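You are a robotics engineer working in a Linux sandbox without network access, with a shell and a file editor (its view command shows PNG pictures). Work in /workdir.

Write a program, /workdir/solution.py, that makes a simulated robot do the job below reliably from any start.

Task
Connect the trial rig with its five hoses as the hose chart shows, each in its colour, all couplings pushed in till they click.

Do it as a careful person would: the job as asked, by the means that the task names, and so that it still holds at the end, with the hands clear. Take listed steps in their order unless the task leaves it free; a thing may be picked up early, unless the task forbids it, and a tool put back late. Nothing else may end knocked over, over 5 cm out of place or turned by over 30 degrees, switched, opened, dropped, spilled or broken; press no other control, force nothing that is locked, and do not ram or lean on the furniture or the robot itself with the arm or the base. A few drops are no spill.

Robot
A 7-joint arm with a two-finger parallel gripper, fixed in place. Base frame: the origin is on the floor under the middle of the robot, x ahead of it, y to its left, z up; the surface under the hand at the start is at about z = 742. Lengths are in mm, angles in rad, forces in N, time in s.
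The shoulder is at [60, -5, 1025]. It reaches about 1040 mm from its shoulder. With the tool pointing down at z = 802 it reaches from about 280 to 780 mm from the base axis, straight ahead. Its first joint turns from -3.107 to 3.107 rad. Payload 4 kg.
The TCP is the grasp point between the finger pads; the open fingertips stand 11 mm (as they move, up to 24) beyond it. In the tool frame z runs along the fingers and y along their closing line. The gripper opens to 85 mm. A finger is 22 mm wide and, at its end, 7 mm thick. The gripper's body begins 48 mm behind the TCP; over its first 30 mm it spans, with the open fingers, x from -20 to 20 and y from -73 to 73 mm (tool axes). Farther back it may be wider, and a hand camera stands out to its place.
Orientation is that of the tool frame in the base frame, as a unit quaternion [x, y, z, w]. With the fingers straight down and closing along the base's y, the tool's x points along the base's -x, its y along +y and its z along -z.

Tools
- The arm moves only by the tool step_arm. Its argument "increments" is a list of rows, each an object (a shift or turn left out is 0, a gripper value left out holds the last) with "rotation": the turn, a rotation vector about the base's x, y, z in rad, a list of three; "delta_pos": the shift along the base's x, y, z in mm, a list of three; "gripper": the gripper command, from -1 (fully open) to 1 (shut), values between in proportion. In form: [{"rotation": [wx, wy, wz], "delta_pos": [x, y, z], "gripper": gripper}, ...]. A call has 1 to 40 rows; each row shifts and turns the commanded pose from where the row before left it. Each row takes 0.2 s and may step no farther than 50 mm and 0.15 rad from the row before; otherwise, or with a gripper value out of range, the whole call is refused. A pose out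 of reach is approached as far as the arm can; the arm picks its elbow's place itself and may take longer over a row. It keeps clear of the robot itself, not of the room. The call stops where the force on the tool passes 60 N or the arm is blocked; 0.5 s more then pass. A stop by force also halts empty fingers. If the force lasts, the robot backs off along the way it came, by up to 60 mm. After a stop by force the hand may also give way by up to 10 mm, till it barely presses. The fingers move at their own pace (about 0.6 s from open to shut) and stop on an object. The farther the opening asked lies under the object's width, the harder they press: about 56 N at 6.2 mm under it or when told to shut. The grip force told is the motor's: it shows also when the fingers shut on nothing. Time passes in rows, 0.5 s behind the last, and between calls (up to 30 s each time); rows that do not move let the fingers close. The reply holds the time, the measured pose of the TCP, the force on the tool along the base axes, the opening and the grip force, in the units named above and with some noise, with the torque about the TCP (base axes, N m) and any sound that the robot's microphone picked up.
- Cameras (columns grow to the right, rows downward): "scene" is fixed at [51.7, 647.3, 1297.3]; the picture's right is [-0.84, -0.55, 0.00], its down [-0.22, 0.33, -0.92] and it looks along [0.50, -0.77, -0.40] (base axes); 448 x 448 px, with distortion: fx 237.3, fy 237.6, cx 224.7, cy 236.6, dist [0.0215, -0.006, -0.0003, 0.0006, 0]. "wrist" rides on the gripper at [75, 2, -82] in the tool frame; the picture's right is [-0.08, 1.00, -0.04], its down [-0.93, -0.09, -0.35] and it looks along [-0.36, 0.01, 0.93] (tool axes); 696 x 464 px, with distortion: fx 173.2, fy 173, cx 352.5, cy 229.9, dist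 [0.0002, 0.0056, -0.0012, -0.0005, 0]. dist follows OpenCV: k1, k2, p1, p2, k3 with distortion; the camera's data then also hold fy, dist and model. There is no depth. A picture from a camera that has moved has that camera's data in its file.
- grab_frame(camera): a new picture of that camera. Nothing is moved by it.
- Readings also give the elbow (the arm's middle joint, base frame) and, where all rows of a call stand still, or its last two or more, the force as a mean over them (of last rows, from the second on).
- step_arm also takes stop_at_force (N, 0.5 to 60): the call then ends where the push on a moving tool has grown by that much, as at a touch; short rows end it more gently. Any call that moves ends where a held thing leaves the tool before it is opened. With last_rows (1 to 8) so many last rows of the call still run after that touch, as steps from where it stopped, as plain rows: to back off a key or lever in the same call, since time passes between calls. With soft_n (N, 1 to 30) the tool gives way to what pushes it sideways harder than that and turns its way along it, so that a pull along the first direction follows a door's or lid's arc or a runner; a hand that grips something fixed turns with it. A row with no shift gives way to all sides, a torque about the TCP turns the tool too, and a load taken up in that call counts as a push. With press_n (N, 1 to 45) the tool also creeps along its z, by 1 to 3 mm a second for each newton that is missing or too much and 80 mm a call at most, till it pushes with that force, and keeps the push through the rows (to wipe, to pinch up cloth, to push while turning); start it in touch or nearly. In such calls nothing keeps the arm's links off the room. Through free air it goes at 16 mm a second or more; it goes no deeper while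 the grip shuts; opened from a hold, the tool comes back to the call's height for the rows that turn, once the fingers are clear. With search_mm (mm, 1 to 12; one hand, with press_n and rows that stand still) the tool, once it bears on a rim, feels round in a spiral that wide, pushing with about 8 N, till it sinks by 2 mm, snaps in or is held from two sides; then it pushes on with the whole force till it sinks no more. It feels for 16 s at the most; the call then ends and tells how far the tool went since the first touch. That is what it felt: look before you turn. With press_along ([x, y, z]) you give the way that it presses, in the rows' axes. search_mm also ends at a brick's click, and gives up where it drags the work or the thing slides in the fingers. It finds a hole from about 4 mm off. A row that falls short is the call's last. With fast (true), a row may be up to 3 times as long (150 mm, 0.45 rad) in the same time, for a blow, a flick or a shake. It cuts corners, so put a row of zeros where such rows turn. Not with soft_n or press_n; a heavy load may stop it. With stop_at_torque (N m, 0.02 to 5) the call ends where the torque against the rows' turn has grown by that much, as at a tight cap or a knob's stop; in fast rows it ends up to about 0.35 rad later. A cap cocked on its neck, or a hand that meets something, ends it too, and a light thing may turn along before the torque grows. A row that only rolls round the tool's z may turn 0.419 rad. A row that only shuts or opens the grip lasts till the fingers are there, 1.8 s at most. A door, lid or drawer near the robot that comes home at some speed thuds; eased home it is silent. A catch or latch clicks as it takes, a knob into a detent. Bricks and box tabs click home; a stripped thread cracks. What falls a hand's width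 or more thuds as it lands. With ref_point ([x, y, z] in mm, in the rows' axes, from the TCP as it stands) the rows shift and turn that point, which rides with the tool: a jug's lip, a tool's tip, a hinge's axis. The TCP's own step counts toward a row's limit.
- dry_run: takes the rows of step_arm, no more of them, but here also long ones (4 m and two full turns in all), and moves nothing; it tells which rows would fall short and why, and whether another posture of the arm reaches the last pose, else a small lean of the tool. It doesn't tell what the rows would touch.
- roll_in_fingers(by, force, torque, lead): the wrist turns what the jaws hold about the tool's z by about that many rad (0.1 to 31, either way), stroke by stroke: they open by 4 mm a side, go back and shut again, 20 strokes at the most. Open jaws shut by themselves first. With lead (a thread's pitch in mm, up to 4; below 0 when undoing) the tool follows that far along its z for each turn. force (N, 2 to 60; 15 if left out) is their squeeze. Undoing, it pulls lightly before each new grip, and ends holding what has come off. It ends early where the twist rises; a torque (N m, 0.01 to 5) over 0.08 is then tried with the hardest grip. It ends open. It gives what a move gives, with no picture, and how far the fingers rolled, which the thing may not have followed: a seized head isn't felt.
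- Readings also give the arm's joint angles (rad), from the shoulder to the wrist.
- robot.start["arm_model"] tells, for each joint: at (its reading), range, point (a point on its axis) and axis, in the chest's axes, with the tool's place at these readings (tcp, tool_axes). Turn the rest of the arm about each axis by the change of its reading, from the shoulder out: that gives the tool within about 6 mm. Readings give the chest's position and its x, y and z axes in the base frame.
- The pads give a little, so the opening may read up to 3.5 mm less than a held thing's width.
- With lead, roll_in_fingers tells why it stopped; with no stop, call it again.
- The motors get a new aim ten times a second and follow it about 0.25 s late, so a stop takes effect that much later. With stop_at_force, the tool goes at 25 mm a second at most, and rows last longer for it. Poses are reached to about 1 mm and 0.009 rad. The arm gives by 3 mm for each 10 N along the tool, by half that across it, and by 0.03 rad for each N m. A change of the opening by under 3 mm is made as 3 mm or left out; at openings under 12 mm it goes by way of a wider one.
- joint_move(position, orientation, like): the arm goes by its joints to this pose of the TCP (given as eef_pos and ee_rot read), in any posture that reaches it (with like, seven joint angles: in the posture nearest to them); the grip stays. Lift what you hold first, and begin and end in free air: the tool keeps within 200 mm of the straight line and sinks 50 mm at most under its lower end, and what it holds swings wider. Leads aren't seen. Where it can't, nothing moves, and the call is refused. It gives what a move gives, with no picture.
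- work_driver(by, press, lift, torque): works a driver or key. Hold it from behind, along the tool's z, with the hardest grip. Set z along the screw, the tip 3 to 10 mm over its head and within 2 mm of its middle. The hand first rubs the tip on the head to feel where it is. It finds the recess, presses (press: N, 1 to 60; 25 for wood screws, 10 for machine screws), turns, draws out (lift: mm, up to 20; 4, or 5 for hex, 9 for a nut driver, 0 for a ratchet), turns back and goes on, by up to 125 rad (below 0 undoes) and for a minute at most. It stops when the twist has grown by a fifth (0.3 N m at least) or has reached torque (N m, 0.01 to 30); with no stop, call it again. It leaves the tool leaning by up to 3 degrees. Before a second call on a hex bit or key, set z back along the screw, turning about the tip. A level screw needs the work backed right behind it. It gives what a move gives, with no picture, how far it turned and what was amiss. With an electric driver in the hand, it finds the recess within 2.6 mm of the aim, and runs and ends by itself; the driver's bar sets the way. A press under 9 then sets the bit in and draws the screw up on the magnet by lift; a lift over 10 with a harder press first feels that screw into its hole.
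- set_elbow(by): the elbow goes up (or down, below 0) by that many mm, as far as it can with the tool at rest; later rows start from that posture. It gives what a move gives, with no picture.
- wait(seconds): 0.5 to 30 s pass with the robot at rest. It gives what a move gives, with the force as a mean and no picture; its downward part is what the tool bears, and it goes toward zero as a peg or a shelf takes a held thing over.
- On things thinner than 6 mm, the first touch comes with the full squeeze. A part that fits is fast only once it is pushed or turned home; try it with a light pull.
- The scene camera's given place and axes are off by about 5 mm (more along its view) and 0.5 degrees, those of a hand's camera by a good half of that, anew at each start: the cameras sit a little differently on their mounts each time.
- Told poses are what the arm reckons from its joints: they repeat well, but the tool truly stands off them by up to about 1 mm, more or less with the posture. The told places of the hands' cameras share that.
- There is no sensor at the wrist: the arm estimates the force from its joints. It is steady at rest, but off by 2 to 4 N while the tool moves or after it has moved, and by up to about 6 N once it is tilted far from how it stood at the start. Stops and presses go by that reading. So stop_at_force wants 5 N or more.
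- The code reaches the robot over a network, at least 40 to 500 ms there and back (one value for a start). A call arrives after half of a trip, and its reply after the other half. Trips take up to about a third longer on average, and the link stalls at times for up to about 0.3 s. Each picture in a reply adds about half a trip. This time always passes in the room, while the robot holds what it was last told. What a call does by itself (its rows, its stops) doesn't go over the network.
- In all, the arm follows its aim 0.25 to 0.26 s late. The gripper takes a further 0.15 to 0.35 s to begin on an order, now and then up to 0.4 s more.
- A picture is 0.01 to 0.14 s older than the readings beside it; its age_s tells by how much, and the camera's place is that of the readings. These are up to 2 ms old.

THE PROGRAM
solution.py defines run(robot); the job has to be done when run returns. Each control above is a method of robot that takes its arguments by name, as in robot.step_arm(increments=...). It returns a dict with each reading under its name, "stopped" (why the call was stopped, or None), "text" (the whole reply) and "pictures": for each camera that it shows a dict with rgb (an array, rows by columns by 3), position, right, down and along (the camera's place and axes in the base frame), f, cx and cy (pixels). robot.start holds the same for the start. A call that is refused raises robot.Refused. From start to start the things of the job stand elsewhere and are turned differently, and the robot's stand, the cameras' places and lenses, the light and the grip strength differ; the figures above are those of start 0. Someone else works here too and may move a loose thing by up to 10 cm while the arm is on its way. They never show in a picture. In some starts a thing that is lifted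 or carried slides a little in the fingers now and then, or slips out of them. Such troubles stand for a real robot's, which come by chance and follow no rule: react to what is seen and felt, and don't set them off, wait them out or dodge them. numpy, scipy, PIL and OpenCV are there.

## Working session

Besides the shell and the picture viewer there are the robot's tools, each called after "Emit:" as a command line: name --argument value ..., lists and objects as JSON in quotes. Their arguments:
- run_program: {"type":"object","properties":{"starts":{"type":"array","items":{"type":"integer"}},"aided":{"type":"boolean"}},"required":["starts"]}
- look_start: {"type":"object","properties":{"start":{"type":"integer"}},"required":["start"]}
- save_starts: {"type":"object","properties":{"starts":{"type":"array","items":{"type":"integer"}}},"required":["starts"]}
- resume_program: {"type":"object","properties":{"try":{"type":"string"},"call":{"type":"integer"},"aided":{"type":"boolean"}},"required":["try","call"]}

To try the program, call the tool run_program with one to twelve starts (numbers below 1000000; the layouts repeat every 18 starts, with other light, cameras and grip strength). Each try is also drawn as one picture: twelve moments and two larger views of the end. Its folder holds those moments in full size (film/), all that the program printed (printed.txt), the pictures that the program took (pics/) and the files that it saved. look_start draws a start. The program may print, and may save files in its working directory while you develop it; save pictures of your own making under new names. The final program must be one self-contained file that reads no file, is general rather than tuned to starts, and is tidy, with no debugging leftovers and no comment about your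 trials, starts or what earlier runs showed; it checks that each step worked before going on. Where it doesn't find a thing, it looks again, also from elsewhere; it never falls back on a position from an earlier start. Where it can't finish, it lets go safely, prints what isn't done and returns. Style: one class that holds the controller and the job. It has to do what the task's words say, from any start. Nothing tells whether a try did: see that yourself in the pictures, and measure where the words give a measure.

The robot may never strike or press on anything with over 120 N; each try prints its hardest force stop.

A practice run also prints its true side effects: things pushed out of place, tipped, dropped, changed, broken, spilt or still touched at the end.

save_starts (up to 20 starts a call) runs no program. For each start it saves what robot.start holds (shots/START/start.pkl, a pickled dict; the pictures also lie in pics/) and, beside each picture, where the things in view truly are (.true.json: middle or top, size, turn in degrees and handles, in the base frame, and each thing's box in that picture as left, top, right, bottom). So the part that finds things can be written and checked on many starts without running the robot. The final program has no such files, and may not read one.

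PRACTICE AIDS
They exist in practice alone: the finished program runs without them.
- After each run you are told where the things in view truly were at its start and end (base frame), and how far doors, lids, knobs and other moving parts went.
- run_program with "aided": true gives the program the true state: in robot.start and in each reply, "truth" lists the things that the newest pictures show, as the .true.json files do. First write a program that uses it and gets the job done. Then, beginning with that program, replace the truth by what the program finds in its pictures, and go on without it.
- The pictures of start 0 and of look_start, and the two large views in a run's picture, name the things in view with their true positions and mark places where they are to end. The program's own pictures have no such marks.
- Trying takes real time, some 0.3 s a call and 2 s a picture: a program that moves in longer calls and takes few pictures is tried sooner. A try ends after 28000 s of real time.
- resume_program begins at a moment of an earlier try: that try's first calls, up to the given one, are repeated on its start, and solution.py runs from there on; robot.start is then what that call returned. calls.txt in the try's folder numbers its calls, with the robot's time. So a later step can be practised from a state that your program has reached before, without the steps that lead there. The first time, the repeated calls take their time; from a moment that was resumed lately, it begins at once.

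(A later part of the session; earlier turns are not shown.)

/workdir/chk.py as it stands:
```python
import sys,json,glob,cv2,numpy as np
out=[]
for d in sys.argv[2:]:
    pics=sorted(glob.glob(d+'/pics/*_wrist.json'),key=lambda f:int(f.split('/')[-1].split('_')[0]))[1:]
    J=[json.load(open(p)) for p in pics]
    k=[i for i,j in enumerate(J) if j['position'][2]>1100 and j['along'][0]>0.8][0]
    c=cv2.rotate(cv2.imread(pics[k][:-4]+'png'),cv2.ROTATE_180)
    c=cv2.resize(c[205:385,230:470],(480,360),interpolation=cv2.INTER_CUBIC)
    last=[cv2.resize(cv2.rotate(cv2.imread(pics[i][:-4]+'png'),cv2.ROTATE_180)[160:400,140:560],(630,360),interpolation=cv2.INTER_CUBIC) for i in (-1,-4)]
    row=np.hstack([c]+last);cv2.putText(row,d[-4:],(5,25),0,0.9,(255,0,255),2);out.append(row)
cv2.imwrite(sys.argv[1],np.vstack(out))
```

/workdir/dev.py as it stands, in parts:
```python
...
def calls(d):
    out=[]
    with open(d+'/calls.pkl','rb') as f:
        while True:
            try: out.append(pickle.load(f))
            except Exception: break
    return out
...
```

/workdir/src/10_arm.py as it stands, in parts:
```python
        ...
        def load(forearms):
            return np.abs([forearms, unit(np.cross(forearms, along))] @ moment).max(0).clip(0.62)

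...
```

View /tmp/chk1.png

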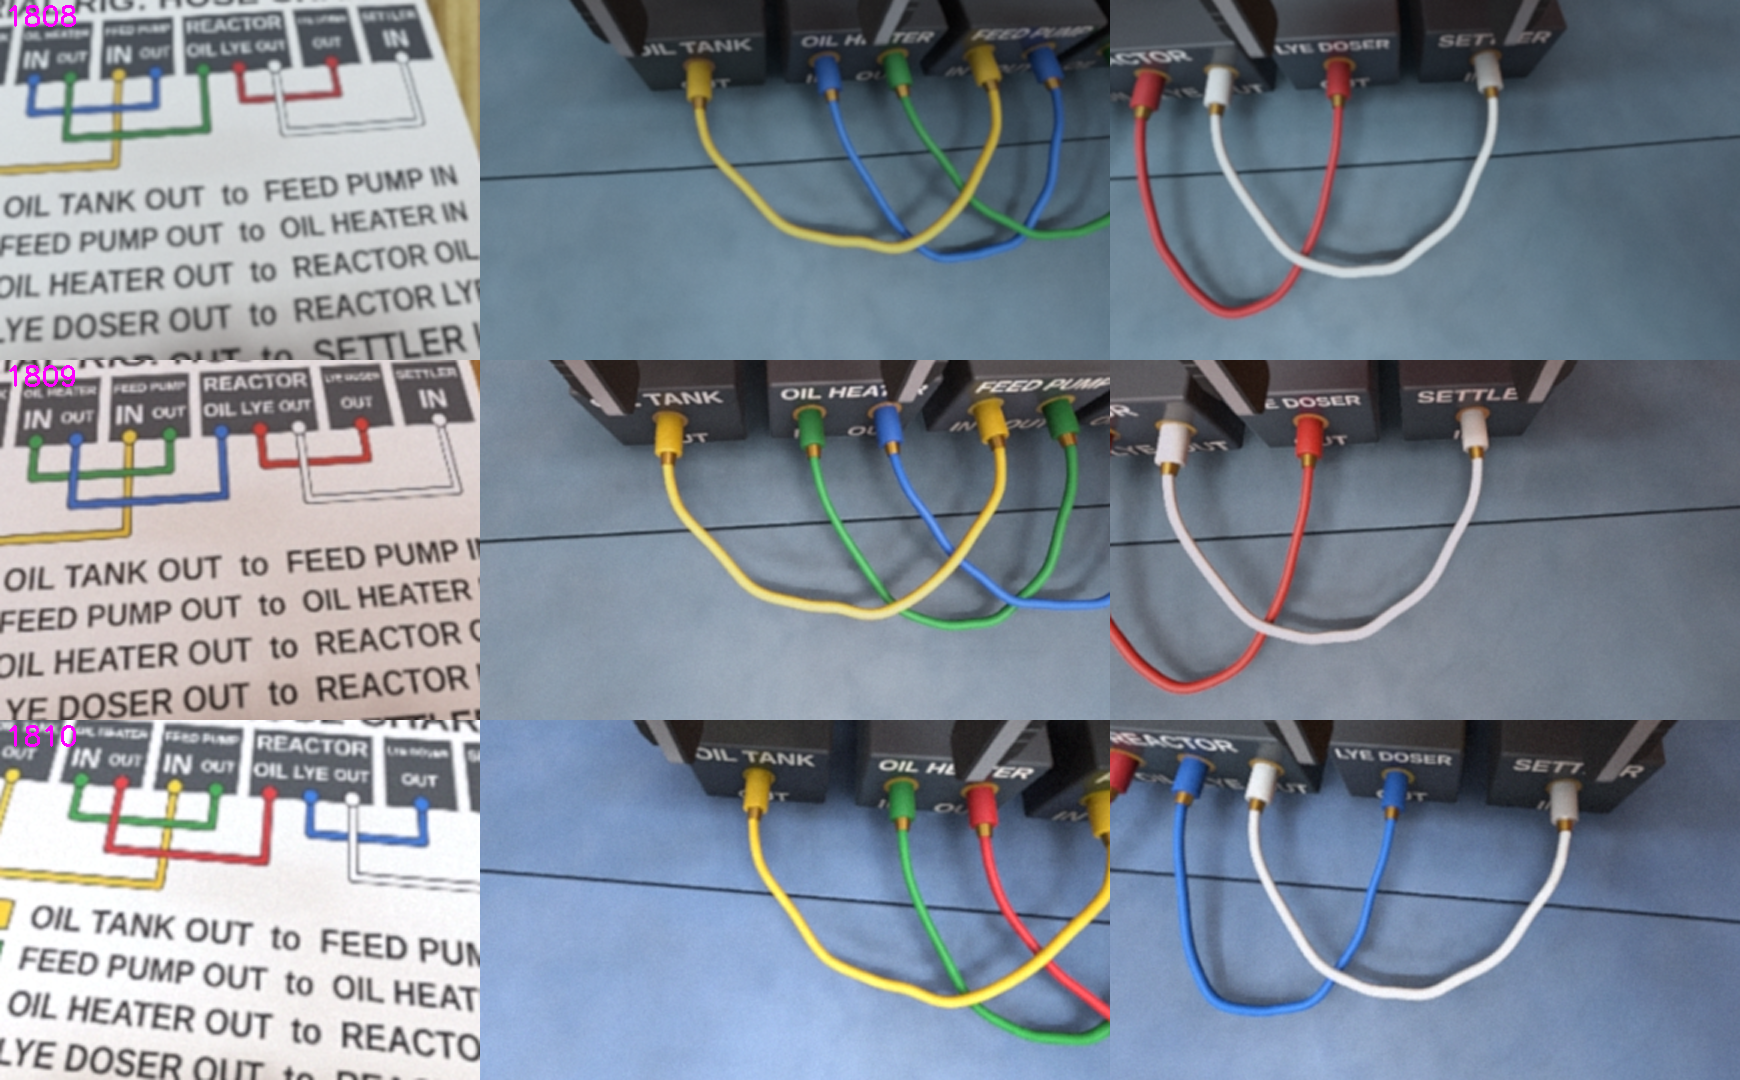

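View /tmp/chk2.png

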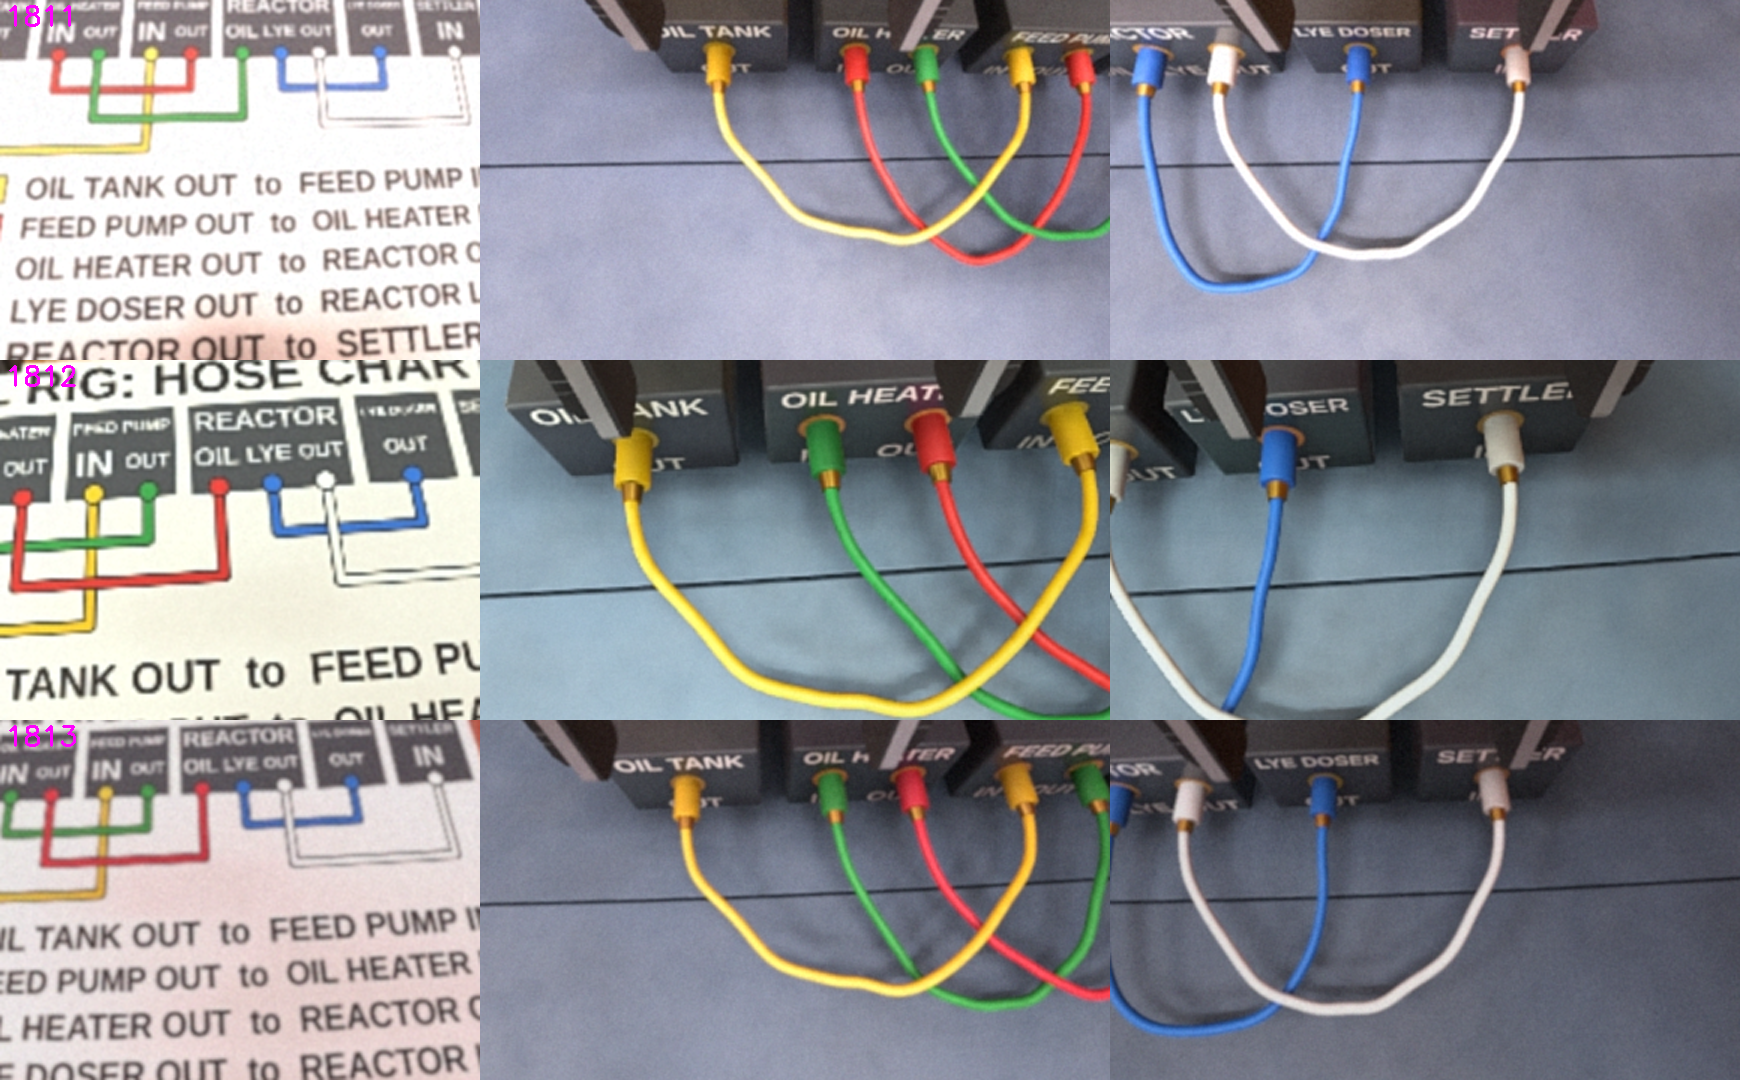

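View /tmp/chk3.png

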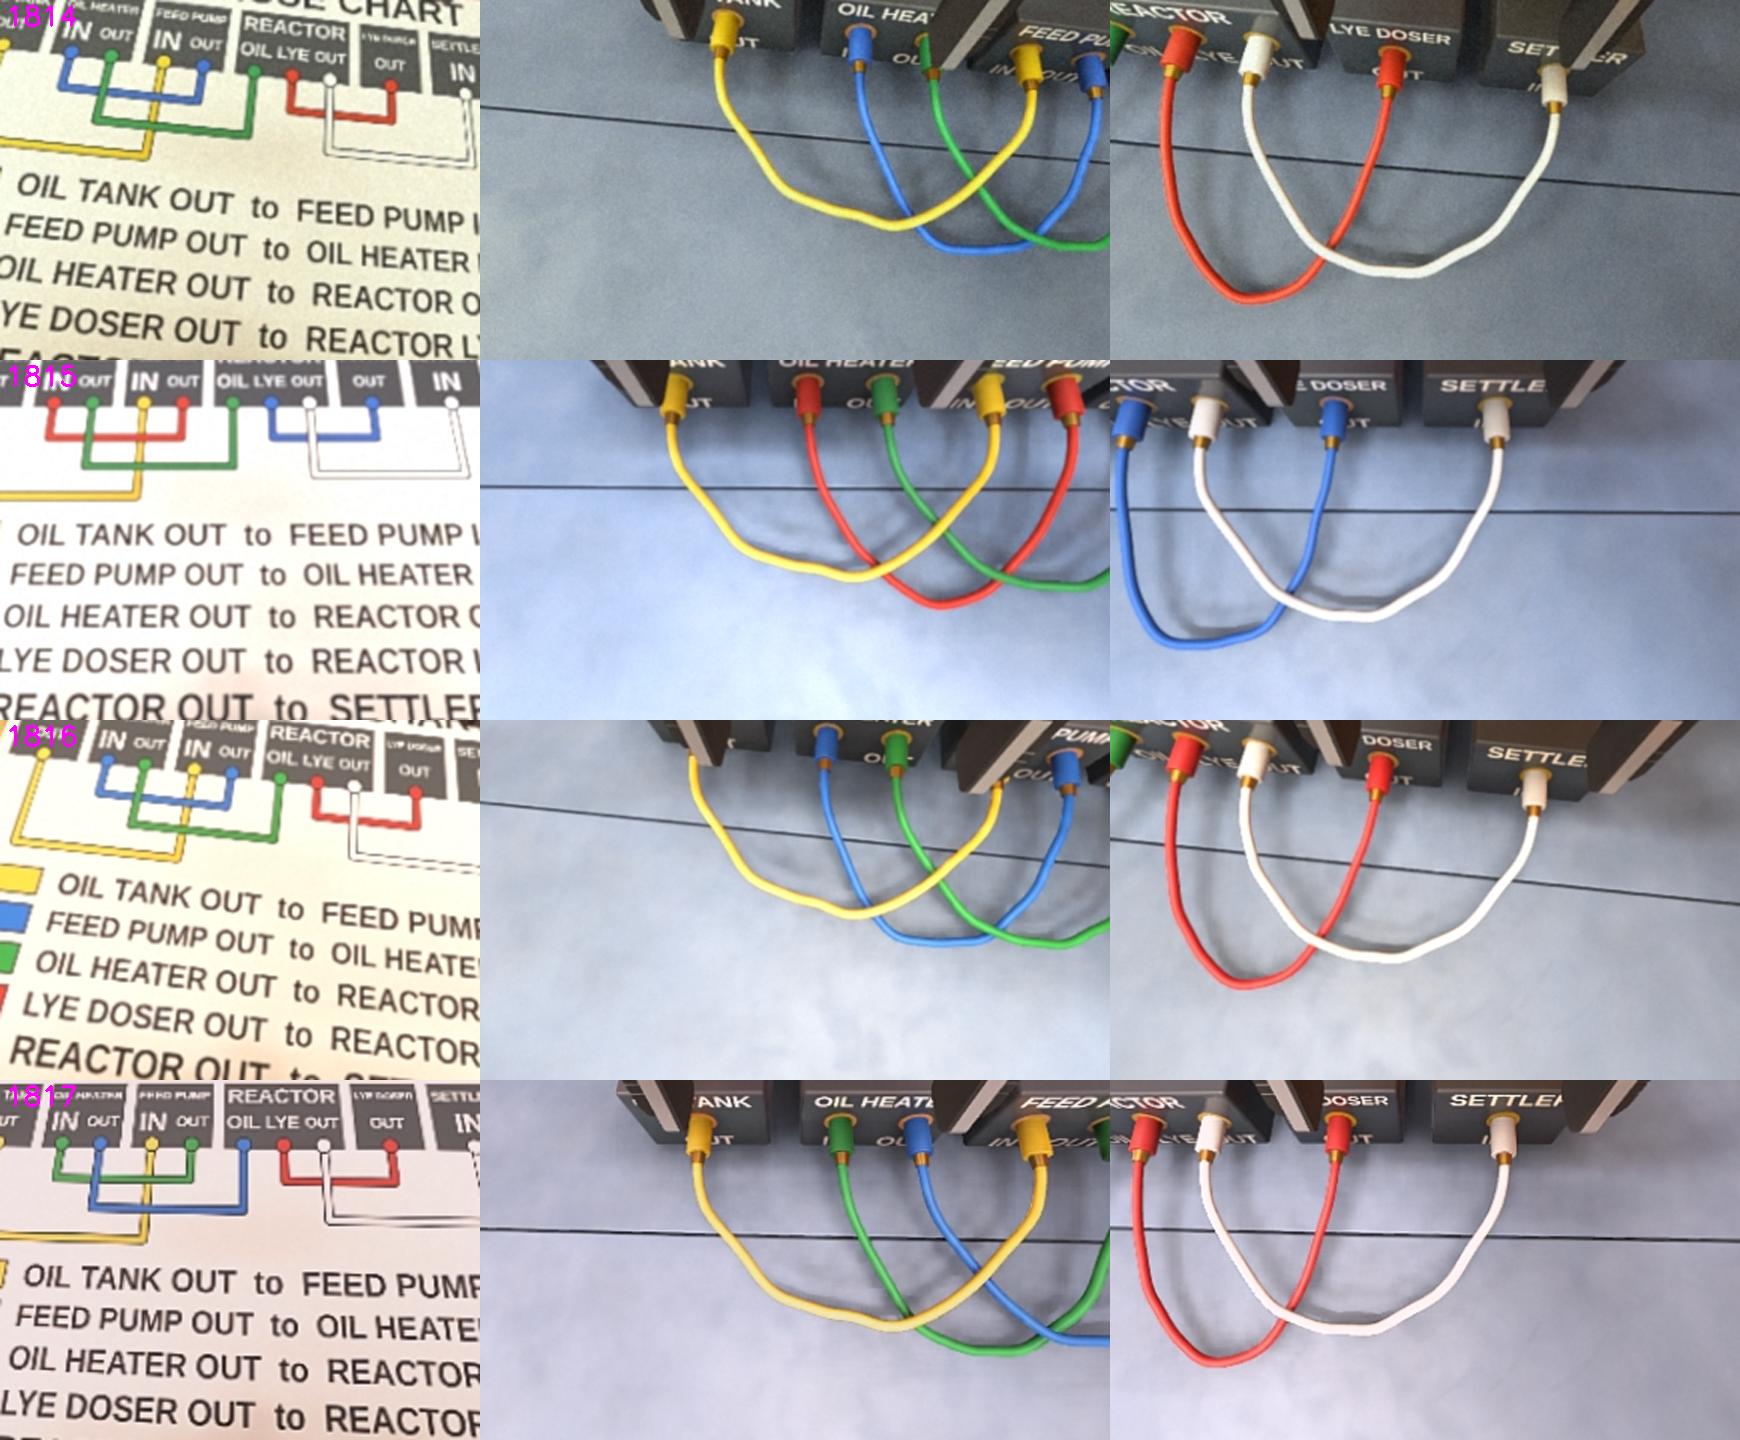

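```bash
cd /workdir && python3 chk.py /tmp/chk4.png runs/022_start180[0-7] && python3 -c "
import cv2
a=cv2.imread('/tmp/chk4.png');cv2.imwrite('/tmp/chk4.png',cv2.resize(a,None,fx=0.55,fy=0.55,interpolation=cv2.INTER_AREA))"
cat > seq2.py <<'E'
import sys,json,glob
for d in sys.argv[1:]:
    L=[l.split() for l in open(d+'/calls.txt')]
    pics=sorted(glob.glob(d+'/pics/*_wrist.json'),key=lambda f:int(f.split('/')[-1].split('_')[0]))[1:]
    t0=0;k=0;run=[];eps=[]
    for l in L:
        n,t,name=int(l[0]),float(l[1]),l[3]
        if name=='grab_frame':
            z=json.load(open(pics[k]))['position'][2];f=pics[k].split('/')[-1][:-11];k+=1
            if len(run)>2: eps.append((n-len(run),run,z,f))
            run=[]
        elif name=='step_arm': run.append(round(t-t0,1))
        t0=t
    out=[];odd=[];prev=False
    for n,run,z,f in eps:
        if z<940: kind='b'
        elif prev: kind='P' if max(run[:-1])<3.2 else 'X'
        elif run[0]>6: kind='S'
        elif len(run)>=13: kind='k'
        else: kind='?'
        prev=kind=='b'
        if kind!='b': out.append(kind)
        if kind in '?X': odd.append((kind,n,f,run))
    print(d[-4:],''.join(out),'P',out.count('P'),'S',out.count('S'),'k',out.count('k'))
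    for o in odd: print('     ',o)
E
python3 seq2.py runs/02[23]_start18*
```

```text
1800 kkPPPPPPPPPP P 10 S 0 k 2
1801 kkkkkPPPPkPPkPPPP P 10 S 0 k 7
1802 kkkkkkPPPPPkPPPPP P 10 S 0 k 7
1803 kkkPSPPSPXPkPkPPPP P 10 S 2 k 5
      ('X', 491, '561', [1.1, 0.8, 0.8, 1.8, 1.1, 0.8, 0.8, 0.8, 0.8, 1.0, 3.0, 2.5, 9.9, 8.6, 1.0, 4.6, 2.4, 1.6, 1.8, 6.4])
1804 kkkPPkPPP??kPPPPP P 10 S 0 k 5
      ('?', 473, '531', [1.9, 3.3, 1.0, 0.9, 2.6, 1.4, 2.2, 1.6])
      ('?', 503, '561', [2.1, 2.6, 0.9, 1.0, 2.3, 1.1, 2.4, 1.8])
1805 kkPPPPP???PPPPP P 10 S 0 k 2
      ('?', 409, '462', [2.5, 2.4, 0.8, 0.8, 2.3, 1.3, 2.8, 2.3])
      ('?', 442, '496', [1.9, 2.4, 0.8, 0.8, 2.2, 0.8, 2.7, 1.6])
      ('?', 473, '529', [2.5, 2.4, 0.8, 0.8, 2.0, 1.2, 2.3, 1.9, 1.4])
1806 kkPPPPkPPPPPP P 10 S 0 k 3
1807 kPPkPPP???PPPkPP P 10 S 0 k 3
      ('?', 416, '472', [2.7, 3.2, 0.9, 1.1, 2.1, 0.9, 1.9, 1.7])
      ('?', 443, '500', [1.8, 3.3, 0.9, 0.9, 2.2, 1.0, 1.9, 1.7])
      ('?', 470, '528', [2.0, 2.6, 1.0, 0.9, 2.0, 0.9, 2.1, 1.7])
1808 kkkkPPPPPPkPPPP P 10 S 0 k 5
1809 kPPkPPPkPkPPPP P 10 S 0 k 4
1810 kkPPPPPkPPPPP P 10 S 0 k 3
1811 kkPPPPPPkPPPP P 10 S 0 k 3
1812 kkPPPPP?PkPPPP P 10 S 0 k 3
      ('?', 392, '445', [1.7, 2.4, 0.8, 0.8, 2.1, 1.3, 2.0, 1.7])
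1813 kkPPPPP?PkkPPPP P 10 S 0 k 4
      ('?', 351, '402', [1.9, 3.1, 0.8, 0.7, 2.0, 1.2, 1.4, 2.2, 1.5])
1814 kPPkPPPPkPPPP P 10 S 0 k 3
1815 kkPPPPPkPkPPPP P 10 S 0 k 4
1816 kkkPPkPPkPkPkPPPP P 10 S 0 k 7
1817 kkkkPPPPPPPPPP P 10 S 0 k 4Traceback (most recent call last):
  File "/workdir/chk.py", line 6, in <module>
    k=[i for i,j in enumerate(J) if j['position'][2]>1100 and j['along'][0]>0.8][0]
      ~~~~~~~~~~~~~~~~~~~~~~~~~~~~~~~~~~~~~~~~~~~~~~~~~~~~~~~~~~~~~~~~~~~~~~~~~~^^^
IndexError: list index out of range
```

View /tmp/chk4.png

```text
The path /tmp/chk4.png does not exist. Please provide a valid path.
```

```bash
cd /workdir && sed -i "s/j\['position'\]\[2\]>1100 and j\['along'\]\[0\]>0.8/j['position'][2]>1060 and j['along'][0]>0.8/" chk.py && python3 chk.py /tmp/chk4.png runs/022_start180[0-7] && python3 -c "
import cv2
a=cv2.imread('/tmp/chk4.png');cv2.imwrite('/tmp/chk4.png',cv2.resize(a,None,fx=0.5,fy=0.5,interpolation=cv2.INTER_AREA))"
cat > odd.py <<'E'
import sys,json,glob,cv2,numpy as np
cases=[('022_start1804',473),('022_start1804',503),('022_start1805',409),('022_start1805',442),('022_start1805',473),('022_start1807',416),('022_start1807',443),('022_start1807',470),('023_start1812',392),('023_start1813',351)]
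T=[]
for d,n in cases:
    d='runs/'+d
    L=[l.split() for l in open(d+'/calls.txt')]
    pics=sorted(glob.glob(d+'/pics/*_wrist.png'),key=lambda f:int(f.split('/')[-1].split('_')[0]))[1:]
    g=[int(l[0]) for l in L if l[3]=='grab_frame']
    k=max(i for i,c in enumerate(g) if c<n)
    im=cv2.rotate(cv2.imread(pics[k]),cv2.ROTATE_180)[140:340,250:450]
    im=cv2.resize(im,(360,360),interpolation=cv2.INTER_CUBIC);cv2.putText(im,'%s %d'%(d[-4:],n),(5,350),0,0.7,(255,0,255),2);T.append(im)
cv2.imwrite('/tmp/odd.png',np.vstack([np.hstack(T[:5]),np.hstack(T[5:])]))
E
python3 odd.py
```

```text
Traceback (most recent call last):
  File "/workdir/chk.py", line 6, in <module>
    k=[i for i,j in enumerate(J) if j['position'][2]>1060 and j['along'][0]>0.8][0]
      ~~~~~~~~~~~~~~~~~~~~~~~~~~~~~~~~~~~~~~~~~~~~~~~~~~~~~~~~~~~~~~~~~~~~~~~~~~^^^
IndexError: list index out of range
```

View /tmp/chk4.png

```text
The path /tmp/chk4.png does not exist. Please provide a valid path.
```

View /tmp/odd.png

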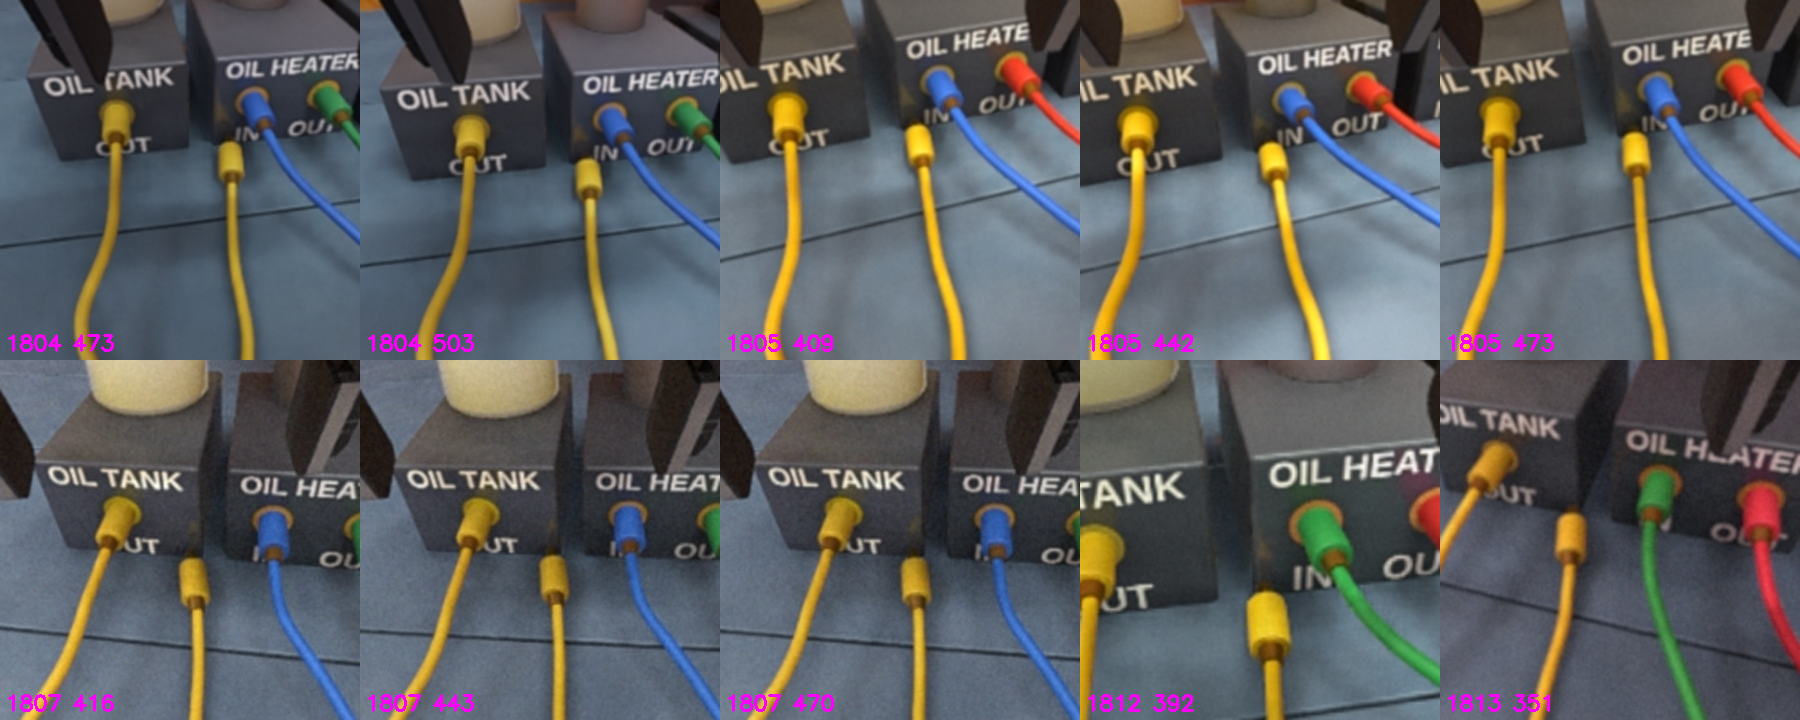

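```bash
cd /workdir && md5sum solution.py final_a.py && cat > probe.py <<'E'
def run(robot):
    print(robot.start['text'])
    print('STOPPED', robot.start['stopped'], 'HEARD', robot.start.get('heard'))
    robot.grab_frame(camera='wrist')
E
cp probe.py solution.py
```

```text
b72d21230eed2b3fce2bbe456bdcba02  solution.py
b72d21230eed2b3fce2bbe456bdcba02  final_a.py
```

Emit:
resume_program --try "022_start1803" --call 254

```text
start 1803: the program ran to its end; ended at 470 s after 1 calls; force stops 1, the hardest at 60 N; side effects: tr green a is still touched; picture: runs/024_start1803/film.png
truly, at the start (base frame, mm): yellow hose middle [556.0, 324.0, 736.0]; yellow coupling middle [625.0, 398.0, 740.0], turned -60.0 degrees; yellow coupling middle [655.0, 346.0, 740.0], turned -60.0 degrees; green hose middle [527.0, 244.0, 739.0]; green coupling middle [620.0, 284.0, 741.0], turned -85.0 degrees; green coupling middle [627.0, 217.0, 740.0], turned -88.0 degrees; red hose middle [441.0, 98.0, 736.0]; red coupling middle [529.0, 153.0, 740.0], turned -79.0 degrees; red coupling middle [544.0, 70.0, 740.0], turned -88.0 degrees; blue hose middle [502.0, -1.0, 736.0]; blue coupling middle [598.0, -31.0, 740.0], turned -127.0 degrees; blue coupling middle [565.0, -79.0, 740.0], turned -123.0 degrees; white hose middle [464.0, -175.0, 736.0]; white coupling middle [557.0, -111.0, 740.0], turned -65.0 degrees; white coupling middle [557.0, -243.0, 740.0], turned -113.0 degrees
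truly, at the end (base frame, mm): yellow hose middle [507.0, -434.0, 736.0]; green hose middle [588.0, 300.0, 747.0]; green coupling middle [692.0, 324.0, 770.0], turned -92.0 degrees; green coupling middle [670.0, 236.0, 740.0], turned -109.0 degrees; red hose middle [539.0, 438.0, 736.0]; red coupling middle [641.0, 464.0, 740.0], turned -94.0 degrees; red coupling middle [627.0, 379.0, 740.0], turned -108.0 degrees; blue hose middle [502.0, -1.0, 736.0]; white hose middle [464.0, -175.0, 736.0]
time_s: 469.8
eef_pos: [655.5, 324.8, 786.4]
ee_rot: [0.017, 0.964, -0.006, 0.266]
wrist_force: [-1.4, -1.7, 2.4]
ft_torque: [0.22, -0.12, 0.19]
opening: 9.2
gripper_force: 25.6
joint angles: [0.499, 0.937, -0.262, 1.468, -2.018, -0.588, -1.564]
elbow: [360.0, 156.9, 1275.0]
joints allow a turn about the tool's z of: [2.269, -4.712]
chest position: [0.0, -0.0, 1024.7]
chest axes: [[1.0, 0.0, 0.0001], [0.0, 1.0, 0.0], [-0.0001, 0.0, 1.0]]
heard: snap
stops so far: 1, the hardest at 60 N
stopped in row 1: the force on the tool passed its limit at 60 N (the readings are from after the stop); the commanded pose is now the measured one
STOPPED stopped in row 1: the force on the tool passed its limit at 60 N (the readings are from after the stop); the commanded pose is now the measured one HEARD snap
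```

Emit:
resume_program --try "022_start1803" --call 397

```text
start 1803: the program ran to its end; ended at 686 s after 1 calls; force stops 2, the hardest at 60 N; side effects: tr red a is still touched; tr red hose is still touched; picture: runs/025_start1803/film.png
truly, at the start (base frame, mm): yellow hose middle [556.0, 324.0, 736.0]; yellow coupling middle [625.0, 398.0, 740.0], turned -60.0 degrees; yellow coupling middle [655.0, 346.0, 740.0], turned -60.0 degrees; green hose middle [527.0, 244.0, 739.0]; green coupling middle [620.0, 284.0, 741.0], turned -85.0 degrees; green coupling middle [627.0, 217.0, 740.0], turned -88.0 degrees; red hose middle [441.0, 98.0, 736.0]; red coupling middle [529.0, 153.0, 740.0], turned -79.0 degrees; red coupling middle [544.0, 70.0, 740.0], turned -88.0 degrees; blue hose middle [502.0, -1.0, 736.0]; blue coupling middle [598.0, -31.0, 740.0], turned -127.0 degrees; blue coupling middle [565.0, -79.0, 740.0], turned -123.0 degrees; white hose middle [464.0, -175.0, 736.0]; white coupling middle [557.0, -111.0, 740.0], turned -65.0 degrees; white coupling middle [557.0, -243.0, 740.0], turned -113.0 degrees
truly, at the end (base frame, mm): yellow hose middle [507.0, -434.0, 736.0]; green hose middle [603.0, 237.0, 754.0]; green coupling middle [692.0, 323.0, 770.0], turned -91.0 degrees; green coupling middle [686.0, 147.0, 770.0], turned -92.0 degrees; red hose middle [587.0, 247.0, 752.0]; red coupling middle [690.0, 271.0, 770.0], turned -91.0 degrees; red coupling middle [671.0, 182.0, 741.0], turned -111.0 degrees; blue hose middle [502.0, -1.0, 736.0]; white hose middle [464.0, -175.0, 736.0]
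time_s: 686.2
eef_pos: [653.3, 272.3, 791.2]
ee_rot: [0.023, 0.971, -0.006, 0.236]
wrist_force: [-1.0, -0.7, 1.1]
ft_torque: [0.03, 0.09, 0.08]
opening: 5.5
gripper_force: 24.7
joint angles: [0.354, 0.897, -0.34, 1.534, -2.053, -0.583, -1.459]
elbow: [369.0, 107.9, 1289.0]
joints allow a turn about the tool's z of: [2.269, -4.538]
chest position: [0.0, -0.0, 1024.7]
chest axes: [[1.0, 0.0, 0.0], [0.0, 1.0, 0.0], [0.0, 0.0, 1.0]]
heard: snap
stops so far: 2, the hardest at 60 N
stopped in row 1: the force on the tool passed its limit at 60 N (the readings are from after the stop); the commanded pose is now the measured one
STOPPED stopped in row 1: the force on the tool passed its limit at 60 N (the readings are from after the stop); the commanded pose is now the measured one HEARD snap
```

Emit:
resume_program --try "022_start1807" --call 420

```text
start 1807: the program ran to its end; ended at 781 s after 1 calls; force stops 0; side effects: tr yellow b is still touched; picture: runs/026_start1807/film.png
truly, at the start (base frame, mm): yellow hose middle [388.0, 470.0, 734.0]; yellow coupling middle [456.0, 537.0, 739.0], turned -70.0 degrees; yellow coupling middle [485.0, 504.0, 739.0], turned -52.0 degrees; green hose middle [485.0, 378.0, 734.0]; green coupling middle [586.0, 387.0, 739.0], turned -103.0 degrees; green coupling middle [573.0, 328.0, 739.0], turned -102.0 degrees; red hose middle [518.0, 156.0, 734.0]; red coupling middle [614.0, 194.0, 739.0], turned -86.0 degrees; red coupling middle [618.0, 134.0, 739.0], turned -86.0 degrees; blue hose middle [556.0, 41.0, 734.0]; blue coupling middle [659.0, 56.0, 739.0], turned -116.0 degrees; blue coupling middle [635.0, -31.0, 739.0], turned -100.0 degrees; white hose middle [487.0, -133.0, 734.0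]; white coupling middle [574.0, -95.0, 739.0], turned -82.0 degrees; white coupling middle [584.0, -115.0, 739.0], turned -66.0 degrees
truly, at the end (base frame, mm): yellow hose middle [523.0, 480.0, 747.0]; yellow coupling middle [614.0, 469.0, 739.0], turned -73.0 degrees; green hose middle [564.0, 265.0, 761.0]; green coupling middle [639.0, 371.0, 770.0], turned -83.0 degrees; red hose middle [509.0, 46.0, 734.0]; red coupling middle [615.0, 34.0, 739.0], turned -81.0 degrees; blue hose middle [555.0, 326.0, 758.0]; blue coupling middle [633.0, 425.0, 770.0], turned -83.0 degrees; blue coupling middle [652.0, 247.0, 770.0], turned -84.0 degrees; white hose middle [487.0, -133.0, 734.0]; white coupling middle [574.0, -95.0, 739.0], turned -82.0 degrees; white coupling middle [584.0, -115.0, 739.0], turned -66.0 degrees
time_s: 780.8
eef_pos: [599.5, 470.2, 768.1]
ee_rot: [-0.164, 0.976, 0.019, 0.144]
wrist_force: [1.6, 0.5, 0.3]
ft_torque: [-0.23, 0.37, 0.01]
opening: 24.4
gripper_force: 0.7
joint angles: [0.543, 1.141, -0.571, 1.045, -2.293, -0.913, -0.906]
elbow: [388.9, 191.1, 1202.8]
joints allow a turn about the tool's z of: [2.443, -4.014]
chest position: [0.1, 0.1, 1024.8]
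chest axes: [[1.0, 0.0, 0.0], [0.0, 1.0, 0.0], [0.0, 0.0, 1.0]]
stopped in row 7: the force on the tool changed by as much as was asked; the commanded pose now lies on the row's line, as far along as the tool got
STOPPED stopped in row 7: the force on the tool changed by as much as was asked; the commanded pose now lies on the row's line, as far along as the tool got HEARD None
```

Emit:
resume_program --try "022_start1805" --call 413

```text
start 1805: the program ran to its end; ended at 719 s after 1 calls; force stops 0; side effects: tr yellow b is still touched; picture: runs/027_start1805/film.png
truly, at the start (base frame, mm): yellow hose middle [419.0, 515.0, 734.0]; yellow coupling middle [507.0, 554.0, 739.0], turned -81.0 degrees; yellow coupling middle [516.0, 526.0, 739.0], turned -69.0 degrees; green hose middle [376.0, 417.0, 734.0]; green coupling middle [476.0, 403.0, 739.0], turned -115.0 degrees; green coupling middle [451.0, 349.0, 739.0], turned -115.0 degrees; red hose middle [446.0, 196.0, 734.0]; red coupling middle [527.0, 256.0, 739.0], turned -73.0 degrees; red coupling middle [549.0, 193.0, 739.0], turned -74.0 degrees; blue hose middle [383.0, 161.0, 737.0]; blue coupling middle [477.0, 189.0, 739.0], turned -90.0 degrees; blue coupling middle [480.0, 145.0, 739.0], turned -83.0 degrees; white hose middle [454.0, -95.0, 734.0]; white coupling middle [550.0, -60.0, 739.0], turned -94.0 degrees; white coupling middle [549.0, -117.0, 739.0], turned -74.0 degrees
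truly, at the end (base frame, mm): yellow hose middle [502.0, 548.0, 744.0]; yellow coupling middle [605.0, 570.0, 768.0], turned -92.0 degrees; yellow coupling middle [589.0, 496.0, 739.0], turned -101.0 degrees; green hose middle [415.0, -253.0, 734.0]; green coupling middle [508.0, -206.0, 739.0], turned -80.0 degrees; green coupling middle [514.0, -283.0, 739.0], turned -90.0 degrees; red hose middle [511.0, 329.0, 761.0]; red coupling middle [599.0, 425.0, 768.0], turned -92.0 degrees; red coupling middle [592.0, 226.0, 769.0], turned -92.0 degrees; blue hose middle [510.0, 391.0, 756.0]; blue coupling middle [601.0, 476.0, 768.0], turned -91.0 degrees; blue coupling middle [595.0, 300.0, 768.0], turned -93.0 degrees; white hose middle [454.0, -95.0, 734.0]; white coupling middle [550.0, -60.0, 739.0], turned -94.0 degrees; white coupling middle [549.0, -117.0, 739.0], turned -74.0 degrees
time_s: 718.9
eef_pos: [567.5, 508.2, 765.7]
ee_rot: [0.123, 0.973, -0.025, 0.195]
wrist_force: [-0.7, -1.3, -0.3]
ft_torque: [0.03, -0.1, -0.12]
opening: 23.9
gripper_force: 0.8
joint angles: [0.735, 1.236, -0.611, 0.869, -2.087, -1.18, -1.644]
elbow: [358.0, 260.9, 1165.9]
joints allow a turn about the tool's z of: [1.745, -4.712]
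chest position: [0.1, 0.2, 1024.8]
chest axes: [[1.0, 0.0, 0.0001], [0.0, 1.0, 0.0], [-0.0001, 0.0, 1.0]]
stopped in row 7: the force on the tool changed by as much as was asked; the commanded pose now lies on the row's line, as far along as the tool got
STOPPED stopped in row 7: the force on the tool changed by as much as was asked; the commanded pose now lies on the row's line, as far along as the tool got HEARD None
```

```bash
cd /workdir && cp final_a.py solution.py && md5sum solution.py && ls runs | tail -6
```

```text
b72d21230eed2b3fce2bbe456bdcba02  solution.py
023_start1816
023_start1817
024_start1803
025_start1803
026_start1807
027_start1805
```

```bash
cd /workdir && sed -i "s/^    k=\[i for i,j.*/    k=int(np.argmax([j['position'][2] for j in J[:20]]))/" chk.py && python3 chk.py /tmp/chk4.png runs/022_start180[0-7] && python3 -c "
import cv2
a=cv2.imread('/tmp/chk4.png');cv2.imwrite('/tmp/chk4.png',cv2.resize(a,None,fx=0.55,fy=0.55,interpolation=cv2.INTER_AREA))"
md5sum solution.py runs/022_start1800/solution.py runs/023_start1817/solution.py; python3 -m py_compile solution.py && grep -n -E "truth|open\(|pickle|imwrite|^class |^def |print\(" solution.py
```

```text
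b72d21230eed2b3fce2bbe456bdcba02  solution.py
b72d21230eed2b3fce2bbe456bdcba02  runs/022_start1800/solution.py
b72d21230eed2b3fce2bbe456bdcba02  runs/023_start1817/solution.py
20:def unit(v):
24:def wrap(angle):
28:def heading(yaw, dip=0.0):
34:def hand_axes(yaw, pitch, roll=0.0):
39:class HoseJob:
1175:                print('The row of ports was not found.')
1177:                print('The hose chart could not be read.')
1182:            print(f'The robot refused a move: {refusal}')
1186:                print(f'Not done: the {name} hose is not connected at both ends.')
1189:def run(robot):
```

View /tmp/chk4.png

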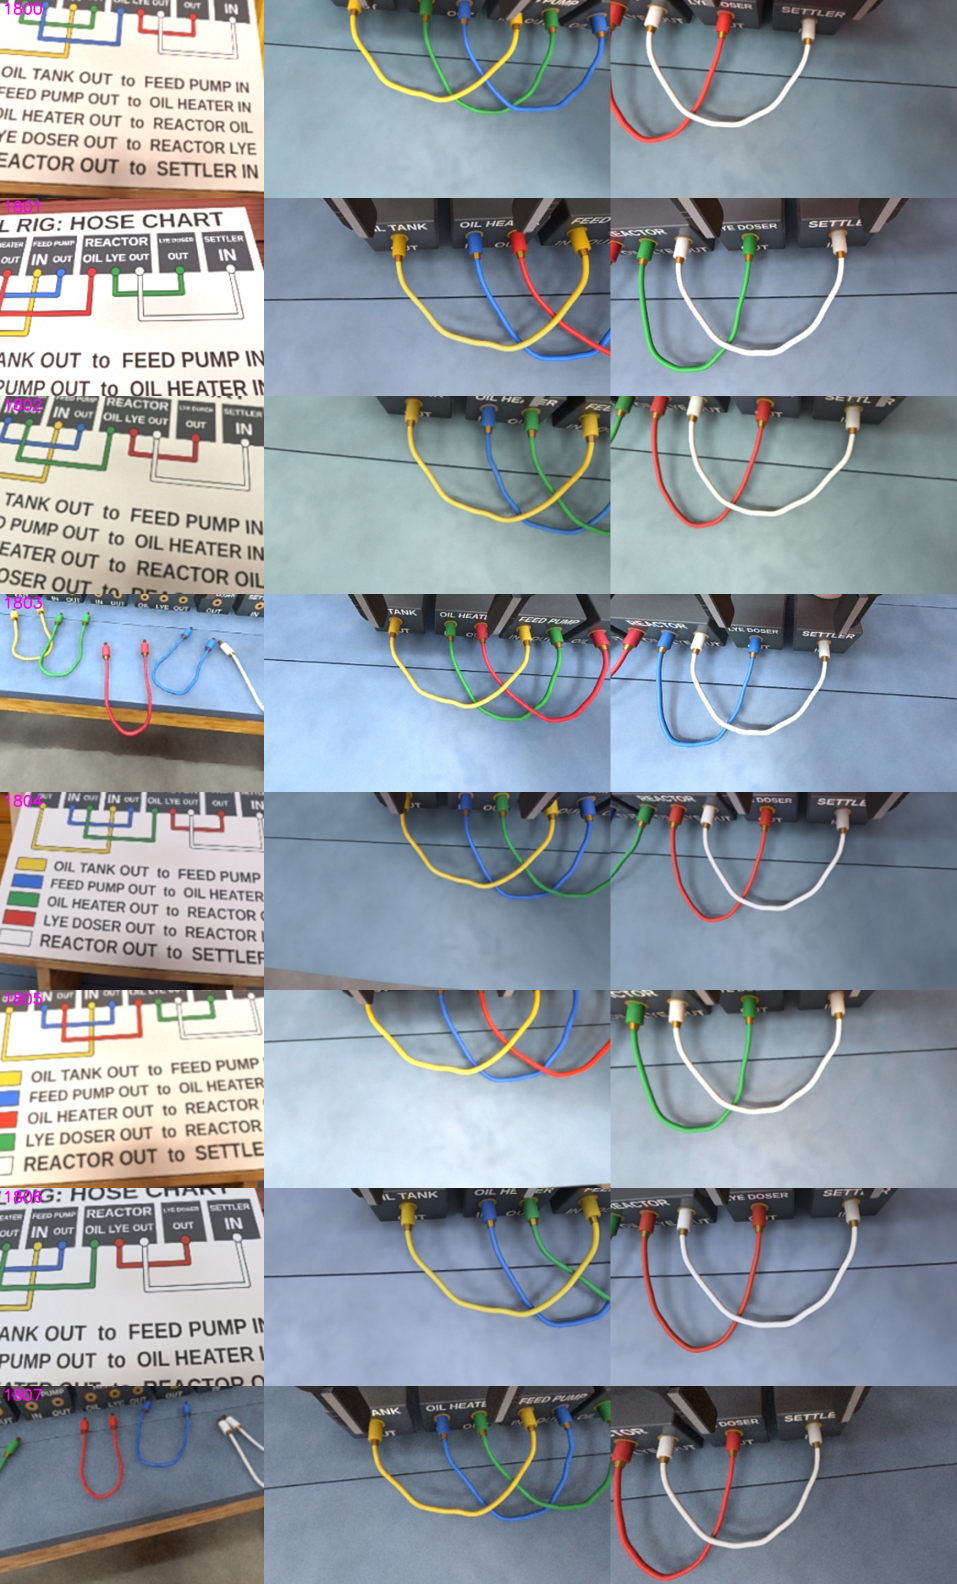

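```bash
cd /workdir && python3 - <<'E'
import json,glob,cv2,numpy as np
T=[]
for d in ('runs/022_start1803','runs/022_start1807'):
    pics=sorted(glob.glob(d+'/pics/*_wrist.json'),key=lambda f:int(f.split('/')[-1].split('_')[0]))[1:22]
    k=int(np.argmax([json.load(open(p))['along'][2] for p in pics]))
    im=cv2.resize(cv2.rotate(cv2.imread(pics[k][:-4]+'png'),cv2.ROTATE_180),(870,580));cv2.putText(im,d[-4:],(5,30),0,1,(255,0,255),2);T.append(im)
cv2.imwrite('/tmp/chk5.png',np.hstack(T))
E
```

```text
(no output)
```

View /tmp/chk5.png

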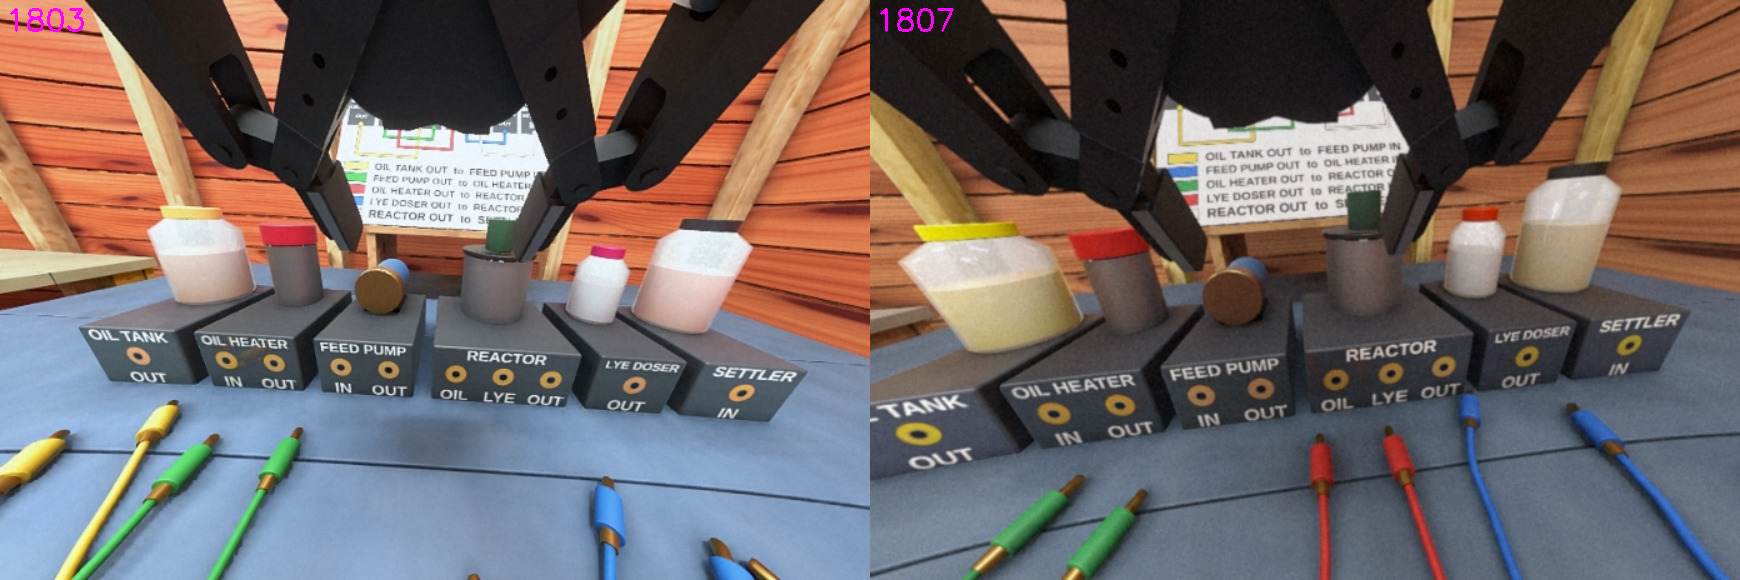

